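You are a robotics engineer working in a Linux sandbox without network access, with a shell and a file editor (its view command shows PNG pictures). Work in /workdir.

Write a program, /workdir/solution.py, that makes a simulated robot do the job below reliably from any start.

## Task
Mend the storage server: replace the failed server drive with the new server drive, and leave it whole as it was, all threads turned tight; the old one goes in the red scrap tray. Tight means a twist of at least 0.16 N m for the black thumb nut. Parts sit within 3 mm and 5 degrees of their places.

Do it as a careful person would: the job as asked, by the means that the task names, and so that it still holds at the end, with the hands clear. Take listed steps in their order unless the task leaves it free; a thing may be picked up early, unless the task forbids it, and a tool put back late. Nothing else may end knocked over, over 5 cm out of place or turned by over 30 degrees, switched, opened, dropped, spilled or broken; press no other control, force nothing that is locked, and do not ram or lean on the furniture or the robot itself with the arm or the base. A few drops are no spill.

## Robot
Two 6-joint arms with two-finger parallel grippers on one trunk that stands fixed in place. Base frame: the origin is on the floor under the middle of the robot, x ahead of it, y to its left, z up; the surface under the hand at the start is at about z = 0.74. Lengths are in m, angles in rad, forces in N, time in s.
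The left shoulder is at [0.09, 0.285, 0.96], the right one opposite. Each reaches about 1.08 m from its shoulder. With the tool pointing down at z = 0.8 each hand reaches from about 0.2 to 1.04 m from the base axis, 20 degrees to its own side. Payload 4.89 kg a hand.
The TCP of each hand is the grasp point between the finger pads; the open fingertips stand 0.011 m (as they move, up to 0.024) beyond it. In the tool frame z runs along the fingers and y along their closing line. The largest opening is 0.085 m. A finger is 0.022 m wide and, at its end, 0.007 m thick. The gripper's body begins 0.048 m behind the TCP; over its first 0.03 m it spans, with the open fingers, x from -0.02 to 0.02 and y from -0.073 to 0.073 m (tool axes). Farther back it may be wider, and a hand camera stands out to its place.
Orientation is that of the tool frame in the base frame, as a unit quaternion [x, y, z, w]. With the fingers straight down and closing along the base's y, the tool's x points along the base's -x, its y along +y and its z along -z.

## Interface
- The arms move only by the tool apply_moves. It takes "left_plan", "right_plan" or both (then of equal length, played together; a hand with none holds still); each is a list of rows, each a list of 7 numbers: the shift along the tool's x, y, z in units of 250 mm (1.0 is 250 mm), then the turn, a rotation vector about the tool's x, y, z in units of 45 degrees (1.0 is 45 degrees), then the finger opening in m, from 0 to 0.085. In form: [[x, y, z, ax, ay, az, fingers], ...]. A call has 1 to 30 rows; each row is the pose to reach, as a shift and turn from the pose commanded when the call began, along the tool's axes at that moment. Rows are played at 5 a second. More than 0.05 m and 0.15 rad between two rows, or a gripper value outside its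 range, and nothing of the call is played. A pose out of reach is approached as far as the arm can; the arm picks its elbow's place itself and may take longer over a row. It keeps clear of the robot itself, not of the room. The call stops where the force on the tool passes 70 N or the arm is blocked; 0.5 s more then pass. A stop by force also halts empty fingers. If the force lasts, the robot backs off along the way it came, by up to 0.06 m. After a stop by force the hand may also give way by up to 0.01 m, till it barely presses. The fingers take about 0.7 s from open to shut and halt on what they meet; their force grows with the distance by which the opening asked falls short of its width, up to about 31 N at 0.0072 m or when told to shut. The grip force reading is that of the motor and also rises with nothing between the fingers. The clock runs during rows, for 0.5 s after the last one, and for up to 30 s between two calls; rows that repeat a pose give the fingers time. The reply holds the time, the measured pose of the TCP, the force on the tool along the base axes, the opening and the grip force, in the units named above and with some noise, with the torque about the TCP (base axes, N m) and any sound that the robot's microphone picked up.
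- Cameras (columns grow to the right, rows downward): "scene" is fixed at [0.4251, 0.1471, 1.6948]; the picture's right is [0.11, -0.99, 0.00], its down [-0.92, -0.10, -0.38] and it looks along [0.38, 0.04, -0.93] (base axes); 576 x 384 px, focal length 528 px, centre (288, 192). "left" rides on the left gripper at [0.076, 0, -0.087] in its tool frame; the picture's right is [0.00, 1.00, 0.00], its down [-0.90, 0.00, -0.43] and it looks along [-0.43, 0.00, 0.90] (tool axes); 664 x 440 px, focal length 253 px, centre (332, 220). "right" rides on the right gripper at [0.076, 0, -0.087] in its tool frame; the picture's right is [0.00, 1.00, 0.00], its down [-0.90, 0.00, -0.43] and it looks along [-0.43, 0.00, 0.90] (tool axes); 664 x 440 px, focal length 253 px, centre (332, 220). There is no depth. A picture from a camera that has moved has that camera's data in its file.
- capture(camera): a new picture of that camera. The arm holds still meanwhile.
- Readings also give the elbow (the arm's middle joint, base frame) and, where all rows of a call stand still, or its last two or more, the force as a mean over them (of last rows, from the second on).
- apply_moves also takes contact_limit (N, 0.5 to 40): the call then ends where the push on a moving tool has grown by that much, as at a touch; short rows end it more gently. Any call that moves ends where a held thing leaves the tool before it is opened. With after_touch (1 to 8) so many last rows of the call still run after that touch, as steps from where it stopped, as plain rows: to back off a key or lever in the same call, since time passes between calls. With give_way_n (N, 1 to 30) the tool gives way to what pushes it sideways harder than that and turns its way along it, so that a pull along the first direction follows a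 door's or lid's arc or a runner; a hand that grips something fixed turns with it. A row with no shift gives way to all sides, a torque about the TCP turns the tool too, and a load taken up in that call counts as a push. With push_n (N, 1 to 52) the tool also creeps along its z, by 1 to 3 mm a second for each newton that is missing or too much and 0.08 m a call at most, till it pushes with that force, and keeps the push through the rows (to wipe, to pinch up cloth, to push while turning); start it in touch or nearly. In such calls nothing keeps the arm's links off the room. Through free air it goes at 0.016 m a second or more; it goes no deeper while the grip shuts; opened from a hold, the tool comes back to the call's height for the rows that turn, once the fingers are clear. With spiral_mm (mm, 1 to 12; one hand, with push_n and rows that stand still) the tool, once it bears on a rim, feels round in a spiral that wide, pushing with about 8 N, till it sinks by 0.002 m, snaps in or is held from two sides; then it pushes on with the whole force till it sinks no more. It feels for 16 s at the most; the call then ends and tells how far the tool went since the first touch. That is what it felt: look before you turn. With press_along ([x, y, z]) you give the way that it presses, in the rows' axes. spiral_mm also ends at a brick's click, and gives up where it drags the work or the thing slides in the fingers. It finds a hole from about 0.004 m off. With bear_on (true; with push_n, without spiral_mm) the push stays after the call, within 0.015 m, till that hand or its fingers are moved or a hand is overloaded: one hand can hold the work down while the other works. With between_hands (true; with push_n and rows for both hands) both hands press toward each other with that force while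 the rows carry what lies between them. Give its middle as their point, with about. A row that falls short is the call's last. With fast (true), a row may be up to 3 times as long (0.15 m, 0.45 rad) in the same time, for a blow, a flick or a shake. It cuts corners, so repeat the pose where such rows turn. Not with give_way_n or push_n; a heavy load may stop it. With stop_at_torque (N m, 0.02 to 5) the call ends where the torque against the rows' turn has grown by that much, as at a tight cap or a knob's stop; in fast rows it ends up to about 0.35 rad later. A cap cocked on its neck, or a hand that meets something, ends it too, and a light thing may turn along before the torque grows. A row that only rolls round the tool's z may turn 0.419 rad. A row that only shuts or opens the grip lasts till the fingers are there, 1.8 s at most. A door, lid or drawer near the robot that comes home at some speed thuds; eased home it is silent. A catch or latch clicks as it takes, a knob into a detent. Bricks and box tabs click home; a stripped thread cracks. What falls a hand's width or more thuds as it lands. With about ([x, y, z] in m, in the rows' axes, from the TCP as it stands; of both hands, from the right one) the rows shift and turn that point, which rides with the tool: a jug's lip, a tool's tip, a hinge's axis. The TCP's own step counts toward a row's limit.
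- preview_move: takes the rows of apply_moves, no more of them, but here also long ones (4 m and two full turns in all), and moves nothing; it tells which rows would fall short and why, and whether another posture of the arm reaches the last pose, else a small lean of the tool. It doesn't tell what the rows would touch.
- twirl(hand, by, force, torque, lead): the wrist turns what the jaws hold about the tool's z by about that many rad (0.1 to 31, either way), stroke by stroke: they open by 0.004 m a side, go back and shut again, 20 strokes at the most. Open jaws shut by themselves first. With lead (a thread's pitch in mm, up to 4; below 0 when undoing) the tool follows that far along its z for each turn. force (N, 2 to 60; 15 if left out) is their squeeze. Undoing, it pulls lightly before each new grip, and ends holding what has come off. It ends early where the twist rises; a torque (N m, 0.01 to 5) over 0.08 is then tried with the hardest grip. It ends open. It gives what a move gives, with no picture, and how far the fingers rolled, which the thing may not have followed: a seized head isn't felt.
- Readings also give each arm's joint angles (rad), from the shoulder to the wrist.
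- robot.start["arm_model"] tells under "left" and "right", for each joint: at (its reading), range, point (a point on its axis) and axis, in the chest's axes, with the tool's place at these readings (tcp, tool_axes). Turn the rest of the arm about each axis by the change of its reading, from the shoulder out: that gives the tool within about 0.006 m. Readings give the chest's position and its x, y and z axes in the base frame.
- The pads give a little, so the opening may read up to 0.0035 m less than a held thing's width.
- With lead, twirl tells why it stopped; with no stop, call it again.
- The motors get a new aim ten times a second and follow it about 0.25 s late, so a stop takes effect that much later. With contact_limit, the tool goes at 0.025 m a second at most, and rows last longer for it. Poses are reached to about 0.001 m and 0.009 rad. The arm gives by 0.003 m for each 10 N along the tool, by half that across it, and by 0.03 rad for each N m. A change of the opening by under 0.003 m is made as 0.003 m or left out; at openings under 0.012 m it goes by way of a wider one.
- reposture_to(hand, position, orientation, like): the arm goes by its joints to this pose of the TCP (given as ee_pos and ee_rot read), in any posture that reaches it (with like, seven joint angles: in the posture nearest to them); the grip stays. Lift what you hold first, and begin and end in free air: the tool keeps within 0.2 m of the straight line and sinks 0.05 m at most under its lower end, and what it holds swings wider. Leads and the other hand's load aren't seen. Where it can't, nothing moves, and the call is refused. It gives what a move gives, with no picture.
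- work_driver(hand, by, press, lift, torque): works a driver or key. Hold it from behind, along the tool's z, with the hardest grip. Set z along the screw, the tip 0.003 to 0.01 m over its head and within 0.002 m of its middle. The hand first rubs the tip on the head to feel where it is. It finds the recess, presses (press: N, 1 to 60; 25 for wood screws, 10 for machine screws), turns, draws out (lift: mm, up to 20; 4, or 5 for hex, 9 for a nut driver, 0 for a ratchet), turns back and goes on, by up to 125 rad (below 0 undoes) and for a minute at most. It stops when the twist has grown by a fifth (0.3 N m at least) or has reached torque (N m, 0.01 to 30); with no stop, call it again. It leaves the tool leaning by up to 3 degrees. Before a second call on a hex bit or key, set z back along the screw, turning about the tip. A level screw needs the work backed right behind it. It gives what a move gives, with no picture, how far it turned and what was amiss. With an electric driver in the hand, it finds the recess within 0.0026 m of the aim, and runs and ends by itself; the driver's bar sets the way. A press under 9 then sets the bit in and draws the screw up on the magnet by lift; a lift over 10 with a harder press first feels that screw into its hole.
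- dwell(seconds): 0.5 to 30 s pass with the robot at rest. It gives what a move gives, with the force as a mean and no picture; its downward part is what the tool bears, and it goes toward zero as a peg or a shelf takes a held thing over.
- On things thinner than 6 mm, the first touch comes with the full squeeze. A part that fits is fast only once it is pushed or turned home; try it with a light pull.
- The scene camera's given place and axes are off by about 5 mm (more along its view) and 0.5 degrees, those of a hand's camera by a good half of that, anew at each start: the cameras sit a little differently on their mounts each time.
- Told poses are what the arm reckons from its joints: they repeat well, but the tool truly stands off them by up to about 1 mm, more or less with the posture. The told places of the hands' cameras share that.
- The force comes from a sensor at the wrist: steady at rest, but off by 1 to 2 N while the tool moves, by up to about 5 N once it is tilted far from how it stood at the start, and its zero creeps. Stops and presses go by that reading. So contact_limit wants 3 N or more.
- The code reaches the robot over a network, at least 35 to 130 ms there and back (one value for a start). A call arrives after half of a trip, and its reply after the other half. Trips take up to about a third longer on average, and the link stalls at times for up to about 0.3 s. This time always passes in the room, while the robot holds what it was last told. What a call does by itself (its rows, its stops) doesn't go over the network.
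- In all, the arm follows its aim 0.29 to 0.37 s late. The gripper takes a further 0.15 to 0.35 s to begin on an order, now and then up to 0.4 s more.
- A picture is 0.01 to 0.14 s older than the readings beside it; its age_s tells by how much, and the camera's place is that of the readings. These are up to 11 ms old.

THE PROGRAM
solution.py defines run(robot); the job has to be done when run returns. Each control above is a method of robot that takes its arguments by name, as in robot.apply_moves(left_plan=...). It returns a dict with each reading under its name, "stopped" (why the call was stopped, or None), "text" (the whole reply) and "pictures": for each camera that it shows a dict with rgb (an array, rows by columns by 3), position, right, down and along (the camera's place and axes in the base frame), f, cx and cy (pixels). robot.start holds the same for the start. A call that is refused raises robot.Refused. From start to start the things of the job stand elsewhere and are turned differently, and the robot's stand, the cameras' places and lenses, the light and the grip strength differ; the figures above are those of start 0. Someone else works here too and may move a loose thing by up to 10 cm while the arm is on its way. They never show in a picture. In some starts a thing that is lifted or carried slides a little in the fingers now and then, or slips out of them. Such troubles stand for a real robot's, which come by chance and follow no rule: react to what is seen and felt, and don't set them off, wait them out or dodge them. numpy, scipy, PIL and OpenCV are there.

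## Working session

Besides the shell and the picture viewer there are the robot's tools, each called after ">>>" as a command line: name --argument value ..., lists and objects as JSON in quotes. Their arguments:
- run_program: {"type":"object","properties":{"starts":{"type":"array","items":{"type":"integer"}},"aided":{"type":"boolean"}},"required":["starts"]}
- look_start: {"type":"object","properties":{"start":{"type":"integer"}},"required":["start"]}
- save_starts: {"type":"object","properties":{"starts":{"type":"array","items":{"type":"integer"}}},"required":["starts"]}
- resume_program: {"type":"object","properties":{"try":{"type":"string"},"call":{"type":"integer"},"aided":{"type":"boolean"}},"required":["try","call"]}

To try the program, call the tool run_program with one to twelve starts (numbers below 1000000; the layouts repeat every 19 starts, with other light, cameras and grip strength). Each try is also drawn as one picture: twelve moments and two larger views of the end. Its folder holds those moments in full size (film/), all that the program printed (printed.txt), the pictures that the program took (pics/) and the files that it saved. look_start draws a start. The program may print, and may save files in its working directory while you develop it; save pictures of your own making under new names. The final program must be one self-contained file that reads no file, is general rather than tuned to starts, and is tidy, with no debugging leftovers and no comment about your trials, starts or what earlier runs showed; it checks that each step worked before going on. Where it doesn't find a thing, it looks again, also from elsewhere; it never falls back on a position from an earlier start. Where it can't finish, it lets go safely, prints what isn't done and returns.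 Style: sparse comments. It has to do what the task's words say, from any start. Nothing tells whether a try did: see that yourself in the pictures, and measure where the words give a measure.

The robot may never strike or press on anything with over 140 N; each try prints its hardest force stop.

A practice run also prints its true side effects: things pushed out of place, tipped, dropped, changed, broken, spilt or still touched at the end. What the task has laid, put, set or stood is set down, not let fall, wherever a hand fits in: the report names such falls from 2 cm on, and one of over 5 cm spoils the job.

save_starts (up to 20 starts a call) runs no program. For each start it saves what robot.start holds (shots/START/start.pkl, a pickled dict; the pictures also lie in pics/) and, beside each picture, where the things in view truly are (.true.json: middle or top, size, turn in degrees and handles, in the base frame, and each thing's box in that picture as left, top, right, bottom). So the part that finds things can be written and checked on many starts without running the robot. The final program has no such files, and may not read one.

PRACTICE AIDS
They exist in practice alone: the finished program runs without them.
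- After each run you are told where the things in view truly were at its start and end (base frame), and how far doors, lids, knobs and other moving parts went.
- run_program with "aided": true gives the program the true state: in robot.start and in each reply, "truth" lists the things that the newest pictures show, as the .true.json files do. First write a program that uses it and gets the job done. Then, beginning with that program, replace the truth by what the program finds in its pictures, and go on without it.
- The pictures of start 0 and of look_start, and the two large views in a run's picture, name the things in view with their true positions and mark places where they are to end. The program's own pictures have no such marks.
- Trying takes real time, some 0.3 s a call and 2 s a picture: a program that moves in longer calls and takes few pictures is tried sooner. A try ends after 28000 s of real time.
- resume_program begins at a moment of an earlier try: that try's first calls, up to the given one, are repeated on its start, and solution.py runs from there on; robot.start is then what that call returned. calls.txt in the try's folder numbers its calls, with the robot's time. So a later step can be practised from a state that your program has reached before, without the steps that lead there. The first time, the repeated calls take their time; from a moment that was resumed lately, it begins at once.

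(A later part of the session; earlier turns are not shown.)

```bash
cd /workdir; cat dev/p5.py | head -430
```

```text
NUT_GRIP, HOOD_GRIP, DRIVE_GRIP = 0.028, 0.027, -0.004
NUT_WIDTH, HANDLE_WIDTH, DRIVE_WIDTH, DRIVE_THICKNESS = 0.0235, 0.016, 0.07, 0.0097
AJAR = 0.04
SNUG, TIGHT = 0.2, 0.3
STROKE = 5.2
FULL_TURNS = 2 * PI * THREAD / PITCH


def near(a, b, distance):
    return a is not None and gap(a, b) < distance and abs(wrap(yaw_of(a) - yaw_of(b))) < 10 * distance + 0.02


class Job:
    def __init__(self, robot):
        self.arms = Arm(robot, 'left'), Arm(robot, 'right')
        self.server = self.spare = self.holder = self.tray = self.hood = self.floor = self.bay = self.stray = None
        self.bench = BENCH
        self.nuts, self.turned, self.blocked, self.balked = {}, {}, [], []

    def use(self, arm):
        for other in self.arms:
            if other is not arm:
                other.park()
        return arm

    def nearest(self, point):
        return self.use(max(self.arms, key=lambda arm: arm.slack(tool((*point, SAFE)))))

    def holding(self):
        return next((arm for arm in self.arms if arm.load), None)

    def boxes(self, besides=None):
        """What stands on the bench, as (frame, half size, top)."""
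        holder = self.spare if self.holder is None else self.holder
        boxes = [(holder, (0.06, 0.043), 0.008), (holder, (0.04, 0.009), 0.034), (self.spare, SPARE.half, SPARE_TOP),
                 (self.tray, TRAY_HALF, TRAY_RIM)] + [(T, NUT.half, NUT_HEIGHT) for T in self.nuts.values()]
        if self.hood is None:
            boxes += [(self.server, HOOD.half, SERVER_TOP), (self.server, HANDLE.half, SERVER_TOP + HANDLE.top)]
        else:
            boxes += [(self.hood, HOOD.half, HOOD_HEIGHT), (self.hood, HANDLE.half, HOOD_HEIGHT + HANDLE.top),
                      (self.server, HOOD.half, SERVER_TOP - HOOD_HEIGHT),
                      (self.server, (0.035, 0.05), SERVER_TOP + BAY_TOP)]
            boxes += [(self.server @ frame((0, y, 0)), (0.004, 0.004), SERVER_TOP + 0.01) for y in STUDS]
        return [(T, half, self.bench + top) for T, half, top in boxes + self.blocked
                if T is not None and (besides is None or gap(T, besides) > 0.02)]

    def surroundings(self, point, besides=None):
        """The boxes, the bench itself, and a wall behind the work, where tall things may stand."""
        back = max(self.server[0, 3] + 0.11, point[0] + 0.08)
        return self.boxes(besides) + [(self.server, (1, 1), self.bench - 0.01), (frame((back + 1, 0, 0)), (1, 1), HIGH)]

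    def choose(self, grips, stations, opening=None, arms=None):
        """The arm and the first of the grips with which it gets to all stations with room to spare."""
        best = (-np.inf, None, None)
        for rank, grip in enumerate(grips):
            poses = [station @ grip for station in stations]
            room = 1.0 if opening is None else clearance(poses[0], opening, self.boxes(stations[0]))
            for arm in self.arms if arms is None else arms:
                ease = arm.ease(poses)
                merit = min(ease, room, 0.02) + 0.01 * ease - 0.0005 * rank
                if merit > best[0]:
                    best = (merit, arm, grip)
        if best[0] < -0.008:
            raise Trouble('no hand gets there')
        return best[1:]

    # Finding things

    def survey(self):
        """Finds the server, the new drive, the tray and the bare bench from high up."""
        for x, y in ((0.6, 0.2), (0.7, 0.17), (0.5, 0.25), (0.7, 0.3)):
            for arm in sorted(self.arms, key=lambda a: a.height):
                arm.travel(tool((x, y * arm.side, 1.15)))
            views = [arm.look() for arm in self.arms]
            middle = np.array([0.72, 0, self.bench])
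            servers, spares, trays = [], [], []
            for view in views:
                for _, T in search(view, HOOD_PATTERN, middle + SERVER_TOP * UP, 0.32, ALL_YAWS, 0.003, 2):
                    fitted, share = fit([view], HOOD_EDGES, T, FREE)
                    servers.append((share, frame((*fitted[:2, 3], T[2, 3]), yaw_of(fitted))))
                spares += holders(view, middle + SPARE_TOP * UP, 0.35, ALL_YAWS)
                trays += search(view, TRAY_PATTERN, middle + TRAY_RIM * UP, 0.35, ALL_YAWS, 0.004)
            for name, found, least in (('server', servers, 0.62), ('spare', spares, 0.55), ('tray', trays, 0.75)):
                score, T = max(found, key=lambda m: m[0], default=(0, None))
                known = getattr(self, name)
                if score > least:
                    setattr(self, name, T if known is None else like(T, known))
            if all(T is not None for T in (self.server, self.spare, self.tray)):
                self.floor = Floor(views, np.r_[self.server[:2, 3], self.bench])
                return
        raise Trouble('the server, the new drive or the tray is not to be seen')

    def calibrate_camera(self, arm):
        self.use(arm)
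        views = []
        for x, y, z, yaw, lean in ((-0.04, 0, 0.14, 0, 0), (0, -0.04, 0.075, -1.4, 0), (0.02, 0, 0.075, 0, 0),
                                   (0, 0.04, 0.075, 1.4, 0), (0, 0, 0.085, 0, 0.4)):
            arm.travel(tool(self.server[:3, 3] + (x, y, z), yaw, lean))
            views.append(arm.look())
        hood = calibrate(views, self.server, arm.mount, self.server[2, 3])
        if hood is None:
            self.survey()
            raise Trouble('the views of the hood disagree')
        self.server = hood
        self.bench = hood[2, 3] - SERVER_TOP

    def look_around(self, arm, see, guess):
        for x, y, yaw in ((0, 0, 0), (-0.03, 0.1, 0.5), (-0.03, -0.1, -0.5), (0.08, 0, 0), (-0.12, 0, 0)):
            arm.travel(tool((guess[0, 3] + x, guess[1, 3] + y, HIGH), yaw))
            found = see(arm.look(), guess)
            if found is not None:
                return found
        raise Trouble('it is not to be seen')

    def sight(self, arm, see, guess, stance):
        """Hovers at stance(thing) until the thing is seen where it was expected."""
        for _ in range(5):
            self.use(arm).travel(stance(guess))
            found = see(arm.look(), guess)
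            if near(found, guess, 0.01):
                return found
            guess = self.look_around(arm, see, guess) if found is None else found
        raise Trouble('it does not keep still')

    def approach(self, see, guess, plan, opening):
        """Puts open fingers round a thing. plan(thing) gives the arm and the tool's pose in the thing's frame."""
        for _ in range(5):
            arm, grip = plan(guess)
            arm.opening = opening
            hover = raised(grip, 0.035)
            found = self.sight(arm, see, guess, lambda T: T @ raised(hover, 0.005))
            if near(found, guess, 0.02):
                if arm.height > (found @ hover)[2, 3] + 0.025:
                    arm.lower(found @ hover)
                    arm.move(arm.aim)
                    guess, found = found, see(arm.look(), found)
                if near(found, guess, 0.02):
                    arm.move(arm.within(found @ hover))
                    arm.lower(found @ grip)
                    return arm, found
            guess = guess if found is None else found
        raise Trouble('it does not keep still')

    # Places for what is taken off

    def hood_place(self):
        yaws = yaw_of(self.server) + np.radians([0, 15, -15, 30, -30, 45, -45, 60, -60, 75, -75, 90, -90])
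        for spot in self.floor.places(self.boxes(), HOOD.half, yaws, 0.03, self.server[:3, 3]):
            spot = raised(spot, HOOD_HEIGHT)
            try:
                self.hood_grip(spot, self.server)
            except Trouble:
                continue
            return spot
        raise Trouble('there is no room for the hood')

    def hood_grip(self, *stations):
        grips = [tool(UP * HOOD_GRIP, side * PI / 2, lean) for lean in (0, 0.25) for side in (-1, 1)]
        if yaw_of(self.server) < 0:
            grips = [frame(yaw=PI) @ grip for grip in grips]
        lifted = [at_height(T, CLEAR + HOOD_HEIGHT) for T in stations]
        return self.choose(grips, list(stations) + lifted, AJAR)

    def nut_place(self, arm, grip):
        """A frame on the bench where this arm, with this grip on a nut, has room."""
        boxes = self.boxes()
        if self.bay is None:
            boxes.append((self.hood_place(), HOOD.half, self.bench))
        grips = [grip, tool(grip[:3, 3] * (-1, 1, 1), 0, -lean_of(grip))]
        for spot in self.floor.places(boxes, (0, 0), [0], 0.05, arm.pose[:3, 3]):
            for yaw in (0, 0.5, -0.5, 1.0, -1.0, 1.5, -1.5):
                poses = [spot @ frame(yaw=yaw) @ grip for grip in grips]
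                if (arm.ease(poses + [at_height(poses[0], SAFE)]) > 0.02
                        and all(clearance(pose, AJAR, boxes) > 0.012 for pose in poses)):
                    return spot @ frame(yaw=yaw)
        raise Trouble('there is no room for the nut')

    def set_down(self, arm, pose, opening=AJAR):
        arm.travel(pose)
        try:
            arm.lower(raised(pose, 0.018))
            if not -0.008 < arm.touch(pose, 0.01) < 0.016:
                raise Trouble('the bench is not where it should be')
        except Trouble:
            if arm.load:
                self.blocked.append((pose, (0.02, 0.02), 0.03))
            raise
        arm.jaws(opening)

    # Parts that have got away

    def search_centres(self):
        around = place(self.server, [(-0.11, 0, 0), (0.09, 0, 0), (0, 0.16, 0), (0, -0.16, 0)])
        return [self.stray[:2, 3], *around[:, :2]]

    def look_about(self, centre, height=SAFE):
        """Views of a spot from the front, from above and from both sides."""
        arm = self.nearest(centre)
        arm.opening = WIDE
        aside, ahead = 0.05 + 0.7 * (height - SAFE), np.clip(self.server[0, 3] + 0.1 - centre[0], 0, 0.07)
        views = []
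        for x, y, yaw in ((0, -aside, 1.5), (-aside, 0, 0), (ahead, 0, 0), (0, aside, -1.5)):
            arm.rise(height)
            arm.travel(tool((*centre + (x, y), height), yaw))
            views.append(arm.look())
        return views

    def roomiest(self, candidates, boxes, arms):
        """The arm, pose and width, among (pose, width, cost), that leave room for the hand and have not failed."""
        def merit(arm, pose, width, cost):
            room = min(arm.ease([pose, at_height(pose, SAFE)]), clearance(pose, opening_for(width), boxes), 0.006)
            failures = sum(alike(pose, other) for other in self.balked)
            return 500 * room - cost - 3 * failures + 0.05 * (pose[0, 2] + np.cos(yaw_of(pose)))
        return max(((arm, *c) for c in candidates for arm in arms), key=lambda c: merit(*c))[:3]

    def pinch(self, part, T, candidates, boxes):
        arm, pose, width = self.roomiest(candidates, boxes, self.arms)
        self.use(arm).opening = opening_for(width)
        before = pose @ frame((0, 0, -0.03))
        arm.travel(raised(before, 0.04))
        self.balked.append(pose)
        arm.lower(before)
        if arm.move(pose, 0.0015, limit=4):
            arm.move(raised(arm.aim, 0.002))
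        arm.grasp(part, T, width, 0.006)
        self.balked.pop()
        return arm

    # The nuts

    def stud_grip(self, server, stud, arms=None):
        grips = [tool((0, stud, NUT_GRIP), yaw - yaw_of(server)) for yaw in (0, 0.8, -0.8)]
        return self.choose(grips, [server, raised(server, 0.03)], arms=arms)

    def reach_stud(self, stud):
        """Puts open fingers round the nut on this stud."""
        def see(view, guess):
            server = see_server(view, guess)
            if near(server, guess, 0.01) and stud_is_bare(view, server, stud):
                raise Lost('the nut is not on its stud', server @ frame((0, stud, 0)))
            return server
        arm, self.server = self.approach(see, self.server, lambda T: self.stud_grip(T, stud), AJAR)
        return arm

    def break_loose(self, arm):
        """One long stroke: twirl's swing back can drag the nut along, and would jam one that is still tight."""
        position, azimuth = arm.aim[:3, 3].copy(), arm.wrist(arm.aim)[1]
        arm.move(tool(position, azimuth - STROKE / 2))
        arm.jaws(SHUT)
        if abs(arm.width - NUT_WIDTH) > 0.004:
            raise Trouble('the fingers missed the nut')
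        position += UP * PITCH * STROKE / (2 * PI)
        arm.move(tool(position, azimuth + STROKE / 2))
        arm.jaws(AJAR)
        arm.move(tool(position, azimuth - 0.4))

    def unscrew(self, arm):
        self.break_loose(arm)
        for _ in range(6):
            stopped, _ = arm.twirl(-31)
            if stopped:
                break
        if 'come off' not in stopped:
            raise Trouble('the nut does not come off')
        nut = frame(arm.pose[:3, 3] - NUT_GRIP * UP)
        if abs(arm.width - NUT_WIDTH) > 0.004:
            raise Lost('the nut is not in the fingers', nut)
        arm.hold(NUT, nut)
        if arm.is_caught():
            arm.jaws(AJAR)
            raise Trouble('the nut is still on its thread')
        return arm

    def put_nut(self, arm):
        grip = righting(arm.held)
        spot = self.nut_place(arm, grip)
        self.set_down(arm, spot @ grip)
        self.stray = spot
        arm.move(raised(arm.aim, 0.04), 0.01)

    def stand_nut(self, arm, stud):
        self.put_nut(arm)
        nut = see_nut(arm.look(), self.stray)
        if nut is None:
            raise Trouble('the nut does not stand upright')
        self.nuts[stud], self.stray = nut, None

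    def spot_nut(self, centre, stud):
        """A loose nut near the centre, on the bench or on the hood."""
        views = self.look_about(centre)
        known = [*self.nuts.values(), self.server @ frame((0, -stud, 0))]
        solids = [corners(T, NUT, 0.002) for T in known] + [corners(self.server, HANDLE, 0.002)]
        found = []
        for on_hood in (True, False):
            views = [view.without(solids if on_hood else [corners(self.server, SERVER, 0.002)]) for view in views]
            for point in dark_spots(views, np.r_[centre, self.bench + SERVER_TOP * on_hood]):
                if covers(self.server, HOOD.half, point) == on_hood:
                    likeness, nut = nut_posture(views, point)
                    plain = self.floor.is_bare(point) or covers(self.server, np.add(HOOD.half, 0.06), point)
                    if likeness > (0.55 if plain else 0.72):
                        found.append((likeness - gap(nut, self.stray), nut))
        return max(found, key=lambda m: m[0], default=(0, None))[1]

    def find_nut(self, stud):
        for centre in self.search_centres():
            nut = self.spot_nut(centre, stud)
            if nut is not None and np.linalg.norm(nut[:2, 3] - centre) > 0.04:
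                nut = self.spot_nut(nut[:2, 3], stud)
            if nut is not None:
                return nut
        raise Trouble('the nut is not to be seen')

    def recover_nut(self, stud):
        """Finds a nut that has got away and stands it up, by one swing of the hand after another."""
        self.nuts.pop(stud, None)
        self.turned.pop(stud, None)
        for count in range(6):
            if not self.holding():
                nut = self.find_nut(stud)
                if count and tilt_of(nut) < 0.1 and gap(nut, self.stray) < 0.02:
                    self.nuts[stud], self.stray = frame(nut[:3, 3]), None
                    return
                boxes = [box for box in self.surroundings(nut[:3, 3]) if not covers(*box[:2], nut[:3, 3])]
                arm = self.pinch(NUT, nut, nut_pinches(nut, self.server), boxes)
                if gap(nut, self.server @ frame((0, stud, 0))) < 0.005 and arm.is_caught():
                    arm.jaws(AJAR)
                    self.unscrew(self.reach_stud(stud))
            self.put_nut(self.holding())
        raise Trouble('the nut does not stand up')

    def nut_off(self, stud):
        if self.stray is not None:
            self.recover_nut(stud)
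        else:
            self.stand_nut(self.holding() or self.unscrew(self.reach_stud(stud)), stud)

    def pick_nut(self, stud):
        def see(view, guess):
            nut = see_nut(view, guess)
            if nut is None:
                raise Lost('the nut is not where it was put', guess)
            return nut
        seat = frame(place(self.server, (0, stud, 0.03)))
        grips = [tool(UP * NUT_GRIP, yaw) for yaw in (0, 0.5, -0.5, 1.0, -1.0, 1.5, -1.5)]
        arm, nut = self.approach(see, self.nuts[stud], lambda T: self.choose(grips, [T, seat], AJAR), AJAR)
        arm.grasp(NUT, nut, NUT_WIDTH)
        del self.nuts[stud]
        return arm

    def seat_nut(self, arm, stud):
        grip = self.stud_grip(self.server, stud, [arm])[1]
        self.server = self.sight(arm, see_server, self.server, lambda T: raised(T @ grip, 0.045))
        # A touch on the plain sheet beside the stud tells how deep the nut sits in the fingers.
        beside = self.server @ frame((-0.03, -0.06 * stud, 0)) @ grip
        arm.move(raised(beside, 0.03))
        arm.lower(raised(beside, 0.014))
        depth = NUT_GRIP + arm.touch(beside)
        if abs(depth - NUT_GRIP) > 0.012:
            raise Trouble('the hood is not where it should be')
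        arm.move(raised(arm.aim, 0.022), 0.01)
        arm.move(raised(self.server @ grip, depth - 0.006))
        view = arm.look(at_load=True)
        guess = frame(arm.pose[:3, 3] - depth * UP, yaw_of(arm.pose))
        nut = held_nut(view, guess)
        view.mask(corners(guess, NUT, 0.003))
        server = see_server(view, self.server)
        if not near(server, self.server, 0.003):
            raise Trouble('the server has moved')
        try:
            if nut is None:
                raise Trouble('the nut sits askew in the fingers')
            arm.hold(NUT, nut)
            seat = frame(place(server, (0, stud, THREAD)), yaw_of(nut))
            if arm.seek(delivering(seat, arm.held), 0.01, 0.0013, 0.004) < -0.003:
                raise Trouble('the nut has missed the stud')
        except Trouble:
            if arm.load:
                self.stand_nut(arm, stud)
            raise
        arm.jaws(AJAR)
        arm.move(at_height(arm.aim, seat[2, 3] + NUT_GRIP))
        self.turned[stud] = 0.0
        return arm

    def nut_on(self, stud):
        if self.stray is not None:
            self.recover_nut(stud)
        if stud in self.turned:
            arm = self.reach_stud(stud)
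        else:
            arm = self.seat_nut(self.holding() or self.pick_nut(stud), stud)
        stopped = ''
        while not stopped and self.turned[stud] < 1.4 * FULL_TURNS:
            stopped, rolled = arm.twirl(31, torque=SNUG)
            self.turned[stud] += max(rolled, 1.0)
        if stopped and 'rose to the torque' not in stopped:
            raise Trouble('turning the nut was cut short')
        if not stopped or self.turned[stud] < 0.8 * FULL_TURNS:
            arm = self.unscrew(self.reach_stud(stud))
            del self.turned[stud]
            self.stand_nut(arm, stud)
            raise Trouble('the nut did not run down its thread')
        if not any('rose to the torque' in arm.twirl(1, torque=TIGHT)[0] for _ in range(3)):
            raise Trouble('the nut does not get tight')
        arm.jaws(AJAR)

    # The hood

    def see_loose_hood(self, view, guess):
        """The hood, be it on the bench, in its place or askew on the server."""
        level = frame(guess[:3, 3], yaw_of(guess))
        guesses = [guess] + [at_height(level, self.bench + z) for z in (HOOD_HEIGHT, SERVER_TOP, SERVER_TOP + 0.025)]
        guesses += [raised(self.server, -0.08) @ twist([0, 0, 0, *tilt, 0]) @ frame(0.09 * UP)
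                    for tilt in ((0, 0.65), (0, -0.65), (0.55, 0), (-0.55, 0))]
        return next((hood for hood in (see_hood(view, T) for T in guesses) if hood is not None), None)

    def pick_hood(self, destination):
        def plan(hood):
            self.hood = hood
            return self.hood_grip(hood, destination)
        guess = self.server if self.hood is None else self.hood
        if self.stray is not None:
            guess = frame((*self.stray[:2, 3], guess[2, 3]), yaw_of(self.stray))
            guess = self.look_around(self.nearest(guess[:2, 3]), self.see_loose_hood, guess)
        arm, hood = self.approach(self.see_loose_hood, guess, plan, AJAR)
        arm.grasp(HOOD, hood, HANDLE_WIDTH)
        self.stray = None
        if arm.is_caught(0.02, 12):
```

```bash
cd /workdir; sed -n 430,730p dev/p5.py
```

```text
        if arm.is_caught(0.02, 12):
            arm.jaws(AJAR)
            raise Lost('the hood sticks', hood)
        return arm

    def hood_off(self):
        if not self.holding() and self.stray is None:
            self.survey()
        spot = self.hood_place()
        arm = self.holding() or self.pick_hood(spot)
        self.set_down(arm, delivering(spot, arm.held))
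        self.hood = spot

    def hood_on(self):
        arm = self.holding() or self.pick_hood(self.server)
        aside = frame((-0.13, 0, 0))
        self.server = self.sight(arm, see_case, self.server, lambda T: delivering(T @ aside, arm.held))
        arm.travel(delivering(self.server, arm.held))
        for height in (0.045, 0.02):
            hood = see_hood(arm.look(at_load=True), arm.pose @ arm.held, (0.003, 0.01, 0.01, 0.1, 0.01, 0.01))
            if hood is None:
                raise Trouble('the hood in the hand is not to be seen')
            arm.hold(HOOD, hood)
            pose = delivering(self.server, arm.held)
            arm.move(arm.within(at_height(pose, arm.height)))
            arm.lower(raised(pose, height))
            arm.align(raised(pose, height))
        if arm.seek(pose, 0.016, 0.005, 0.008) < -0.006:
            raise Trouble('the hood has missed the server')
        arm.jaws(AJAR)
        self.stray = self.server
        arm.travel(pose)
        hood = see_hood(arm.look(), self.server)
        if not near(hood, self.server, 0.004) or hood[2, 3] > self.server[2, 3] + 0.0025 or tilt_of(hood) > 0.02:
            raise Trouble('the hood is not seated')
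        self.hood = self.stray = None

    # The drives

    def inspect_bays(self, bays=BAYS):
        """The colour of the strip in each bay, or None."""
        arm, grip = self.choose([tool(UP * 0.07, 0, 0.2)], [self.server])
        arm.opening = WIDE
        self.server = self.sight(arm, lambda view, T: see_case(view, T, bays), self.server, lambda T: T @ grip)
        view = arm.look()
        return {bay: strip_colour(view, self.slot(bay)) for bay in BAYS}

    def find_failed_drive(self):
        failed = [bay for bay, colour in self.inspect_bays().items() if colour == 'red']
        if len(failed) != 1:
            raise Trouble('no single drive is marked red')
        self.bay = failed[0]

    def other_bays(self):
        return [bay for bay in BAYS if bay != self.bay]

    def slot(self, bay):
        return self.server @ frame((0, bay, BAY_TOP))

    def may_lie(self, drive, slack):
        """Whether a loose drive could be here: borne by something, and not one of those in their bays."""
        lowest, middle = corners(drive, FAILED)[:, 2].min(), place(drive, DRIVE_MIDDLE)
        tops = [top for T, half, top in self.boxes() if covers(T, np.add(half, 0.05), middle)]
        return (self.bench - slack < lowest < max(tops, default=self.bench + 0.01) + slack
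                and all(np.linalg.norm(middle - place(self.slot(bay), DRIVE_MIDDLE)) > 0.015
                        for bay in self.other_bays()))

    def find_drive(self, part):
        for centre in self.search_centres():
            score, drive = loose_drive(self.look_about(centre, HIGH), part.colour, self.may_lie)
            if score > 20:
                height = max(SAFE, corners(drive, part)[:, 2].max() + 0.08)
                views = self.look_about(place(drive, DRIVE_MIDDLE)[:2], height)
                score, drive = loose_drive(views, part.colour, self.may_lie)
            if score > 40:
                return drive
            if self.inspect_bays(self.other_bays())[self.bay] == part.colour:
                return self.slot(self.bay)
        raise Trouble(f'the {part.name} is not to be seen')

    def put_drive(self, arm):
        """Puts a drive down from whatever grip: the failed one in the tray, the new one on the bench."""
        if arm.load is FAILED:
            spots, yaws = [raised(self.tray, TRAY_FLOOR - TRAY_RIM)], (-PI / 2, PI / 2)
        else:
            spots = self.floor.places(self.boxes(), (0.04, 0.04), [yaw_of(self.server)], 0.05, self.server[:3, 3])
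            spots, yaws = list(spots)[:100:5], np.arange(-3, 5) * PI / 4
        boxes = self.surroundings(spots[0][:3, 3], spots[0])
        candidates = [(spot @ frame(yaw=yaw) @ pose, arm.width, cost + 0.05 * rank + 0.2 * abs(yaw))
                      for pose, cost in restings(arm.load, arm.held, arm.width)
                      for rank, spot in enumerate(spots) for yaw in yaws]
        _, pose, width = self.roomiest(candidates, boxes, [arm])
        self.set_down(arm, pose, opening_for(width))
        self.stray = pose @ arm.held @ frame(DRIVE_MIDDLE)
        arm.move(arm.aim @ frame((0, 0, -0.035)), 0.01)

    def recover_drive(self, part, is_settled):
        for _ in range(6):
            if not self.holding():
                drive = self.find_drive(part)
                if is_settled(drive):
                    self.stray = None
                    return drive
                self.stray = drive @ frame(DRIVE_MIDDLE)
                arm = self.pinch(part, drive, drive_pinches(part, drive), self.surroundings(self.stray[:3, 3]))
                if arm.is_caught(0.02, 15):
                    self.balked.append(arm.pose)
                    arm.release()
                    raise Trouble(f'the {part.name} is caught')
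            self.put_drive(self.holding())
        raise Trouble(f'the {part.name} does not settle')

    def laying(self, tray, arms=None):
        """The arm, and the tool's pose when the failed drive has been laid flat in the tray."""
        grips = []
        for skew in (0, 0.12, -0.12):
            for turn, lean in ((0, 0.5), (PI, -0.5)):
                for heading in (0, PI):
                    pinch = frame((0, 0, TRAY_FLOOR - TRAY_RIM + 0.016), heading) @ frame((-0.037, 0, 0), skew)
                    grips.append(pinch @ tool((0, 0, 0), turn, lean) @ frame((0, 0, -0.009)))
        return self.choose(grips, [tray, raised(tray, 0.1)], 0.08, arms)

    def pull_drive(self):
        def plan(server):
            arms = []
            for arm in self.arms:
                try:
                    arms.append(self.laying(self.tray, [arm])[0])
                except Trouble:
                    pass
            grips = [tool((0, self.bay, BAY_TOP + DRIVE_GRIP), side * PI / 2) for side in (-1, 1)]
            return self.choose(grips[::-1] if yaw_of(server) < 0 else grips, [server, raised(server, 0.09)], arms=arms)
        arm, self.server = self.approach(see_case, self.server, plan, WIDE)
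        arm.grasp(FAILED, self.slot(self.bay), DRIVE_WIDTH)
        arm.move(raised(arm.aim, 0.012), 0.001)
        arm.move(raised(arm.aim, 0.065), 0.01)
        return arm

    def lay_drive(self, arm):
        """Stands the hanging drive on the tray's floor and lets it down flat about its lower end."""
        end = self.tray @ self.laying(self.tray, [arm])[1]
        ahead = end[:3, 2] * (1, 1, 0) / np.linalg.norm(end[:2, 2])
        floor = self.bench + TRAY_FLOOR
        length = DRIVE_LENGTH - 0.013
        tip = place(end, (0, 0, 0.009)) + length * ahead

        def pivoted(angle):
            pinch = tip - length * np.cos(angle) * ahead
            pinch[2] = floor + length * np.sin(angle) + 0.005 * np.cos(angle)
            return frame(pinch - place(end, (0, 0, 0.009))) @ end
        steep = PI / 2 - abs(lean_of(end))
        arm.travel(pivoted(steep))
        arm.lower(raised(pivoted(steep), 0.025))
        if not tray_is_there(arm.look(), self.tray):
            raise Trouble('the tray has moved')
        above = arm.touch(pivoted(steep), 0.012)
        if not -0.01 < above < 0.022:
            raise Trouble('the floor of the tray is not where it should be')
        length += above / np.sin(steep)
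        arm.play([pivoted(angle) for angle in np.linspace(steep, np.arcsin(0.01 / length), 24)])
        arm.jaws(0.08)

    def sight_tray(self, arm):
        self.tray = self.sight(arm, see_tray, self.tray, lambda T: tool(T[:3, 3] + (0.04, 0, 0)))

    def is_scrapped(self, drive):
        self.sight_tray(self.nearest(self.tray[:2, 3]))
        return all(covers(self.tray, TRAY_HALF, corner) for corner in corners(drive, FAILED))

    def drive_out(self):
        def in_bay(drive):
            return np.linalg.norm((drive - self.slot(self.bay))[:3, 3]) < 0.004
        if self.stray is not None and not in_bay(self.recover_drive(FAILED, lambda T: in_bay(T) or self.is_scrapped(T))):
            return
        arm = self.holding() or self.pull_drive()
        self.sight_tray(arm)
        self.lay_drive(arm)
        self.stray = self.tray
        self.sight_tray(arm)
        if tray_is_empty(arm.look(), self.tray):
            raise Trouble('the failed drive is not seen in the tray')
        self.stray = None

    def pick_spare(self, slot):
        def plan(spare):
            self.spare = spare
            grips = [tool(UP * 0.002, 0, lean) for lean in (0.2, 0.3, 0.4, 0.5, 0.6, 0)]
            return self.choose(grips, [spare, raised(spare, 0.05), slot, raised(slot, 0.08)], 0.03)
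        if self.stray is not None:
            drive = self.recover_drive(SPARE, lambda T: tilt_of(T) < 0.06)
            self.spare = frame(drive[:3, 3], yaw_of(drive))
        arm, spare = self.approach(see_spare, self.spare, plan, 0.03)
        arm.grasp(SPARE, spare, DRIVE_THICKNESS)
        self.holder, self.spare = spare if self.holder is None else self.holder, None
        arm.move(raised(arm.aim, 0.05), 0.008)
        return arm

    def measure_drive(self, arm, stance):
        """Finds how the drive hangs in the fingers, against the bench beside the server."""
        for offset in ((-0.11, 0, 0), (-0.14, 0.04, 0), (-0.08, 0.12, 0)):
            arm.travel(stance(self.server @ frame(offset)))
            drive = held_drive(arm.look(at_load=True), arm.pose @ arm.held)
            if drive is not None:
                return arm.hold(SPARE, drive)
        raise Trouble('the drive in the hand is not to be seen')

    def drive_in(self):
        slot = frame((0, self.bay, BAY_TOP))
        arm = self.stray is None and self.holding() or self.pick_spare(self.server @ slot)

        def over(server):
            return delivering(server @ slot, arm.held, (0, 0, -DRIVE_LENGTH))

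        def see(view, guess):
            return see_case(view, guess, self.other_bays())
        self.measure_drive(arm, over)
        self.server = self.sight(arm, see, self.server, over)
        arm.move(arm.within(at_height(over(self.server), arm.height)))
        arm.move(arm.within(raised(over(self.server), 0.11)), 0.01)
        arm.lower(raised(over(self.server), 0.078))
        arm.move(arm.aim)
        server = see(arm.look(), self.server)
        if not near(server, self.server, 0.004):
            raise Trouble('the server has moved')
        self.server, pose = server, over(server)
        arm.heard = ''
        arm.seek(raised(pose, 0.03), 0.042, 0.01, 0.0)
        arm.touch(at_height(arm.aim, pose[2, 3] + 0.006), 0.0)
        for force in (20, 35):
            arm.play([arm.aim] * 15, push_n=force, press_along=[float(v) for v in -arm.pose[2, :3]])
            if 'snap' in arm.heard or abs(arm.height - pose[2, 3]) < 0.0015:
                return arm.jaws(0.02)
        raise Trouble('the drive is not home')

    def check_drives(self):
        if set(self.inspect_bays().values()) != {'green'}:
            raise Trouble('not every bay shows a sound drive')

    # The job

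    def steps(self):
        return [('finding the parts', self.survey),
                *((f'checking the {arm.hand} camera', partial(self.calibrate_camera, arm)) for arm in self.arms),
                ('finding free bench', self.survey),
                *((f'taking off nut {k}', partial(self.nut_off, stud)) for k, stud in enumerate(STUDS, 1)),
                ('taking off the hood', self.hood_off),
                ('finding the failed drive', self.find_failed_drive),
                ('scrapping the failed drive', self.drive_out),
                ('fitting the new drive', self.drive_in),
                ('checking the drives', self.check_drives),
                ('putting on the hood', self.hood_on),
                *((f'tightening nut {k}', partial(self.nut_on, stud)) for k, stud in enumerate(STUDS, 1))]

    def back_off(self):
        for arm in self.arms:
            if not arm.load and arm.opening == SHUT:
                arm.release()
            arm.rise()

    def attempt(self, name, step, tries=5):
        for _ in range(tries):
            try:
                self.back_off()
                step()
                return True
            except Exception as trouble:
                print(f'{name}: {trouble}')
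                if isinstance(trouble, Lost):
                    self.stray = trouble.where
        return False

    def put_away(self):
        arm = self.holding()
        if arm.load is NUT:
            self.put_nut(arm)
        elif arm.load is HOOD:
            self.set_down(arm, delivering(self.hood_place(), arm.held))
        else:
            self.put_drive(arm)

    def withdraw(self):
        for arm in self.arms:
            if arm.load:
                arm.touch(at_height(arm.aim, self.bench + NUT_GRIP))
                arm.release()
            arm.park()


def run(robot):
    job = Job(robot)
    steps = job.steps()
    while steps and job.attempt(*steps[0]):
        del steps[0]
    if job.holding():
        job.attempt('setting down the load', job.put_away, 1)
    job.attempt('drawing back', job.withdraw)
    print('Not done: ' + ', '.join(name for name, _ in steps) if steps else 'The server is mended.')
```

```bash
cd /workdir; cat dev/p1.py dev/p4.py
```

```text
"""Swaps the failed drive of the storage server and closes the server again."""
import copy
from collections import namedtuple
from functools import partial
from itertools import product

import cv2
import numpy as np
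from scipy.optimize import least_squares
from scipy.spatial.transform import Rotation

PI = np.pi
UP = np.array([0.0, 0.0, 1.0])
CAMERA = (0.076, 0.0, -0.087)


def wrap(angle, period=2 * PI):
    return (angle + period / 2) % period - period / 2


def frame(position=(0, 0, 0), yaw=0.0):
    T = np.eye(4)
    T[:3, :3] = Rotation.from_euler('z', yaw).as_matrix()
    T[:3, 3] = position
    return T


def twist(values):
    T = frame(values[:3])
    T[:3, :3] = Rotation.from_rotvec(values[3:]).as_matrix()
    return T


def untwist(T):
    return np.r_[T[:3, 3], Rotation.from_matrix(T[:3, :3]).as_rotvec()]


def place(T, points):
    return np.asarray(points, float) @ T[:3, :3].T + T[:3, 3]


def yaw_of(T):
    return np.arctan2(-T[0, 1], T[1, 1])


def lean_of(T):
    return np.arctan2(-T[2, 0], -T[2, 2])


def roll_of(T):
    """The slope of the tool's closing line; a slight one is taken as none."""
    return np.arcsin(np.clip(T[2, 1], -1, 1)) if abs(T[2, 1]) > 0.03 else 0.0


def gap(a, b):
    """Horizontal distance between two frames."""
    return np.linalg.norm(a[:2, 3] - b[:2, 3])


def tool(position, yaw=0.0, lean=0.0, roll=0.0):
    """Fingers down. At yaw 0 the camera is on the robot's side; a positive lean lowers it."""
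    return frame(position, yaw) @ twist([0, 0, 0, roll, 0, 0]) @ twist([0, 0, 0, 0, PI - lean, 0])


def raised(T, height):
    return frame(UP * height) @ T


def at_height(T, z):
    return raised(T, z - T[2, 3])


def tilt_of(T):
    return np.arccos(np.clip(T[2, 2], -1, 1))


def slant_of(pose):
    """How far the tool is from pointing straight down."""
    return PI - tilt_of(pose)


def covers(T, half, point):
    return np.all(np.abs((point[:2] - T[:2, 3]) @ frame(yaw=yaw_of(T))[:2, :2]) < half)


def corners(T, part, margin=0.0):
    x, y = np.add(part.half, margin)
    return place(T, [(a, b, c) for a in (-x, x) for b in (-y, y) for c in (part.bottom - margin, part.top + margin)])


SHUT, WIDE = 0.0, 0.085
SAFE, CLEAR, HIGH = BENCH + 0.19, BENCH + 0.146, BENCH + 0.27
LEANS = (0, -0.3, 0.3, -0.55, 0.55, -0.8)
SEEK = [(0, 0, 0)] + [(r * np.cos(a), r * np.sin(a), 0) for r, count in ((0.0012, 6), (0.0024, 12))
                      for a in np.linspace(0, 2 * PI, count, endpoint=False)]


class Trouble(Exception):
    """A step did not work; it may be tried again."""


class Lost(Trouble):
    """A part is not where it should be; `where` is its last known frame."""

    def __init__(self, text, where):
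        super().__init__(text)
        self.where = where


def hand_spheres(pose, opening):
    """The hand as spheres: centres and radii."""
    half = opening / 2
    spheres = [(0, 0, -0.07, 0.022), (0, 0, -0.14, 0.056), (0, 0, -0.19, 0.056), (0, 0, -0.24, 0.06),
               (0.08, 0, -0.1, 0.03)]
    spheres += [(0.044 * np.cos(a), 0.044 * np.sin(a), -0.095, 0.012) for a in np.arange(16) * PI / 8]
    for side in (-1, 1):
        spheres += [(0, side * (half + 0.002), 0.008, 0.012), (0, side * (half + 0.006), -0.015, 0.014),
                    (0, side * (half + 0.012), -0.04, 0.018), (0, side * (0.044 + half / 4), -0.065, 0.02)]
        spheres += [(x, side * (half + 0.0035), finger_tip(opening) - 0.002, 0.005) for x in (-0.008, 0.008)]
    spheres = np.array(spheres)
    return place(pose, spheres[:, :3]), spheres[:, 3]


def clearance(pose, opening, boxes):
    """Least distance between the hand and upright boxes (frame, half size, top)."""
    centres, radii = hand_spheres(pose, opening)
    least = np.inf
    for T, size, top in boxes:
        local = (centres[:, :2] - T[:2, 3]) @ frame(yaw=yaw_of(T))[:2, :2]
        beyond = np.maximum(np.column_stack([np.abs(local) - size, centres[:, 2] - top]), 0)
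        least = min(least, np.min(np.linalg.norm(beyond, axis=1) - radii))
    return least


def delivering(target, held, point=(0, 0, 0)):
    """The tool pose that brings a thing, held at `held` in the tool's frame, to the target."""
    pose = target @ np.linalg.inv(held)
    pose = tool((0, 0, 0), yaw_of(pose), lean_of(pose))
    pose[:3, 3] = place(target, point) - place(pose @ held, point)
    return pose


def fingertips(pose, opening=SHUT):
    """The height of the fingers' lowest corner."""
    half = opening / 2 + 0.007
    return place(pose, [(x, y, finger_tip(opening)) for x in (-0.011, 0.011) for y in (-half, half)])[:, 2].min()


def righting(held):
    """The tool's pose over the origin at which a held nut comes down most nearly upright."""
    pose = min((tool((0, 0, 0), 0, lean) for lean in LEANS), key=lambda T: tilt_of(T @ held) + 0.3 * abs(lean_of(T)))
    nut = pose @ held
    return frame((*-place(nut, KNURL)[:2], -min(underside(nut), fingertips(pose)))) @ pose


def nut_pinches(nut, walls):
    """(Pose, width, cost) for a lying nut, square to it or to the walls; the cost is mainly the tilt left in it."""
    count = 4 if 0.1 < tilt_of(nut) < 3 else 12
    yaws = [*yaw_of(nut) + np.arange(count) * 2 * PI / count, *yaw_of(walls) + np.arange(4) * PI / 2]
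    for yaw, lean, shift in product(yaws, LEANS, (0, -0.005, 0.005)):
        pose = tool(place(nut, KNURL), yaw, lean) @ frame((shift - 0.007 * lean, 0, -0.0185))
        pose = raised(pose, max(0, underside(nut) + 0.002 - fingertips(pose)))
        held = np.linalg.inv(pose) @ nut
        if abs(place(held, KNURL)[0]) < 0.007:
            yield pose, 0.021, tilt_of(righting(held) @ held) + 0.2 * abs(lean) + 150 * abs(shift)


def restings(part, held, width):
    """(Pose over the origin, cost) for putting a held drive down: the new one should stand, the failed one lie."""
    for turn in ((0, 0), (PI / 2, 0), (-PI / 2, 0), (0, PI / 2), (0, -PI / 2)):
        rest = twist([0, 0, 0, *turn, 0]) @ frame(-DRIVE_MIDDLE)
        pose = rest @ np.linalg.inv(held)
        if slant_of(pose) < 1.0:
            pose = delivering(rest, held, DRIVE_MIDDLE)
            lowest = min(corners(rest, part)[:, 2].min(), fingertips(pose, width))
            yield raised(pose, -lowest), slant_of(pose) ** 2 + 2 * (any(turn) if part is SPARE else not turn[0])


def drive_pinches(part, drive):
    """(Pose, width, cost) for a loose drive, by its faces or by its narrow sides."""
    outermost = corners(drive, part)
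    for quarter, angle, z in product(range(4), np.arange(24) * PI / 12, (-0.012, -0.03, -0.05, -0.07, -0.088)):
        width = DRIVE_SIZE[1 - quarter % 2]
        for x in (0,) if quarter % 2 else (-0.023, 0, 0.023):
            pose = drive @ tool((x, 0, z), quarter * PI / 2, angle) @ frame((0, 0, 0.009 - finger_tip(width)))
            lift = max(0, outermost[:, 2].min() + 0.001 - fingertips(pose, width))
            pose = raised(pose, lift)
            if slant_of(pose) < 0.9 and lift < 0.0115 and place(np.linalg.inv(pose), outermost)[:, 2].min() > -0.035:
                costs = [cost for _, cost in restings(part, np.linalg.inv(pose) @ drive, width)]
                arm = np.linalg.norm((pose[:3, 3] - place(drive, DRIVE_MIDDLE))[:2])
                yield pose, width, min(costs, default=9) + slant_of(pose) ** 2 + 30 * lift + 3 * arm


def opening_for(width):
    return min(width + 0.019, WIDE)


def alike(a, b):
    """Whether two tool poses put the fingers in much the same place."""
    return gap(a, b) < 0.02 and a[:3, 2] @ b[:3, 2] > 0.95 and abs(a[:3, 1] @ b[:3, 1]) > 0.8


class Arm:
    def __init__(self, robot, hand):
        self.robot, self.hand = robot, hand
        self.side = 1 if hand == 'left' else -1
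        self.shoulder = np.array([0.06, 0.42 * self.side, 0.96])
        self.rest = tool((0.45, 0.47 * self.side, 1.1))
        self.mount = np.zeros(6)
        self.opening, self.heard = WIDE, ''
        self.load = self.held = self.gauge = None
        self.read(robot.start)

    def read(self, reply):
        self.pose = frame(reply[self.hand + '_ee_pos'])
        self.pose[:3, :3] = Rotation.from_quat(reply[self.hand + '_ee_rot']).as_matrix()
        self.aim = self.pose
        self.width = reply[self.hand + '_gripper_width']
        self.squeeze = reply[self.hand + '_grip_force']
        self.heard += ' '.join(line for line in reply.get('text', '').splitlines() if line.startswith('heard'))
        stopped = reply.get('stopped') or ''
        if self.load and (self.width < 0.5 * self.gauge or 'left the tool' in stopped):
            part, self.load = self.load, None
            raise Lost(f'the {part.name} slipped out of the fingers', self.pose @ self.held)
        return stopped

    @property
    def height(self):
        return self.pose[2, 3]

    def wrist(self, pose):
        """The wrist's place seen from the shoulder, and the azimuth of the arm's plane."""
        v = pose[:3, 3] - 0.242 * pose[:3, 2] - self.shoulder
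        return v, np.arctan2(v[1], v[0]) + self.side * np.arcsin(0.134 / max(np.hypot(v[0], v[1]), 0.14))

    def yaw(self, pose):
        azimuth = self.wrist(pose)[1]
        return azimuth + wrap(yaw_of(pose) - azimuth)

    def slack(self, pose):
        """How much farther the arm could stretch at this pose."""
        v, azimuth = self.wrist(pose)
        normal = np.array([-np.sin(azimuth), np.cos(azimuth), 0])
        link = np.cross(pose[:3, 2], normal)
        v = v - 0.1 * link / np.linalg.norm(link)
        return 0.817 - np.linalg.norm(v - normal * (v @ normal))

    def ease(self, poses):
        if any(abs(self.yaw(pose) - self.wrist(pose)[1]) > 2.93 for pose in poses):
            return -1.0
        return min(self.slack(pose) for pose in poses)

    def within(self, pose):
        """The pose, drawn towards the shoulder as far as reach demands."""
        pose = pose.copy()
        while self.slack(pose) < 0.006 and gap(pose, frame(self.shoulder)) > 0.3:
            pose[:2, 3] += 0.002 * (self.shoulder[:2] - pose[:2, 3]) / gap(pose, frame(self.shoulder))
        return pose

    def play(self, poses, **options):
        rows = []
        for pose in poses:
            step = untwist(np.linalg.inv(self.aim) @ pose)
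            rows.append([float(v) for v in (*step[:3] / 0.25, *step[3:] / (PI / 4), self.opening)])
        stopped = self.read(self.robot.apply_moves(**{self.hand + '_plan': rows}, **options))
        # Rows count from the commanded pose, of which the reading is only a rough measure.
        error = untwist(np.linalg.inv(poses[-1]) @ self.pose)
        if not stopped and 'push_n' not in options and np.linalg.norm(error[:3]) < 0.003:
            self.aim = poses[-1] @ twist(0.3 * error)
        return stopped

    def line(self, target, step):
        start, end = (np.r_[T[:3, 3], self.yaw(T), lean_of(T), roll_of(T)] for T in (self.aim, target))
        change = end - start
        count = int(np.ceil(max(np.linalg.norm(change[:3]) / step, np.linalg.norm(change[3:]) / 0.13, 1)))
        return [tool(v[:3], *v[3:]) for v in start + change * np.arange(1, count + 1)[:, None] / count]

    def move(self, target, step=0.04, limit=None, loose=False):
        """Goes straight to the target, or as straight as reach allows if loose; returns whether a touch ended it."""
        options = {'contact_limit': limit} if limit else {}
        short = 0
        while short < 3:
            poses = [self.within(pose) if loose else pose for pose in self.line(target, step)]
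            last = len(poses) <= 22
            stopped = self.play(poses[:22] + poses[-1:] * (2 if last and not limit else 0), **options)
            if limit and 'as much as was asked' in stopped:
                return True
            if stopped:
                raise Trouble(f'the {self.hand} arm was stopped')
            if np.linalg.norm(self.pose[:3, 3] - poses[:22][-1][:3, 3]) > 0.004:
                short += 1
            elif last:
                return False
        raise Trouble(f'the {self.hand} arm fell short')

    def align(self, target):
        for _ in range(3):
            self.move(target)
            if gap(self.pose, target) < 0.0005:
                return

    def lower(self, target):
        """Goes to a pose where nothing should be in the way, feeling for what is."""
        for _ in range(2):
            if not self.move(target, 0.004, limit=5) or self.height < target[2, 3] + 0.002:
                return
            self.move(raised(self.aim, 0.004))
        raise Trouble('something is in the way')

    def touch(self, target, beyond=0.008):
        """Goes down slowly till it bears; returns how far above the target that was."""
        if not self.move(raised(target, -beyond), 0.0015, limit=4):
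            return -np.inf
        return self.height - target[2, 3]

    def is_caught(self, lift=0.012, force=6):
        """Lifts the load a little; tells whether something holds it back."""
        return self.move(raised(self.aim, lift), 0.002, limit=force)

    def seek(self, target, lift, tolerance, beyond):
        """Lowers the load to the target, trying round about it for as long as it catches higher up."""
        for offset in SEEK:
            pose = frame(offset) @ target
            self.align(raised(pose, lift))
            above = self.touch(pose, beyond)
            if above < tolerance:
                return above
            lift = above + 0.004
            self.move(raised(self.aim, 0.004))
        raise Trouble(f'the {self.load.name} does not go into its place')

    def cruising(self, pose):
        """The height at which the hand and its load clear everything on the bench."""
        if not self.load:
            return SAFE
        return max(SAFE, CLEAR + pose[2, 3] - corners(pose @ self.held, self.load)[:, 2].min())

    def rise(self, height=0.0):
        height = max(height, self.cruising(self.aim))
        if self.height < height - 0.003:
            self.move(at_height(self.aim, height), 0.02, loose=True)

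    def travel(self, target):
        """Goes over everything to the target, or to above it."""
        height = max(self.cruising(target), self.cruising(tool(target[:3, 3], 0, lean_of(self.aim))))
        self.rise(height)
        self.move(at_height(target, max(height, target[2, 3])), 0.025 if self.load else 0.035, loose=True)

    def park(self):
        if gap(self.pose, self.rest) > 0.01:
            self.travel(self.rest)

    def jaws(self, opening):
        self.opening, self.load = opening, None
        self.play([self.aim] * 2)

    def release(self):
        self.jaws(min(self.width + 0.015, WIDE))

    def hold(self, part, T):
        self.load, self.held, self.gauge = part, np.linalg.inv(self.pose) @ T, self.width

    def grasp(self, part, T, width, tolerance=0.0035):
        opening = self.opening
        self.jaws(SHUT)
        if abs(self.width - width) > tolerance:
            self.jaws(opening)
            raise Trouble(f'the fingers missed the {part.name}')
        self.hold(part, T)

    def twirl(self, by, **options):
        """Turns a nut along its thread; returns why that stopped and how far the fingers rolled."""
        reply = self.robot.twirl(hand=self.hand, by=by, force=30, lead=float(np.sign(by)) * PITCH * 1000, **options)
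        stopped = self.read(reply)
        self.opening = SHUT if self.squeeze > 5 else self.width
        return stopped, abs(np.sum(reply.get('fingers rolled', 0.0)))

    def look(self, at_load=False):
        picture = self.robot.capture(camera=self.hand)['pictures'][self.hand]
        view = View(picture, self.mount, self.pose, self.width)
        if self.load and not at_load:
            view.mask(corners(self.pose @ self.held, self.load, 0.003))
        return view
```

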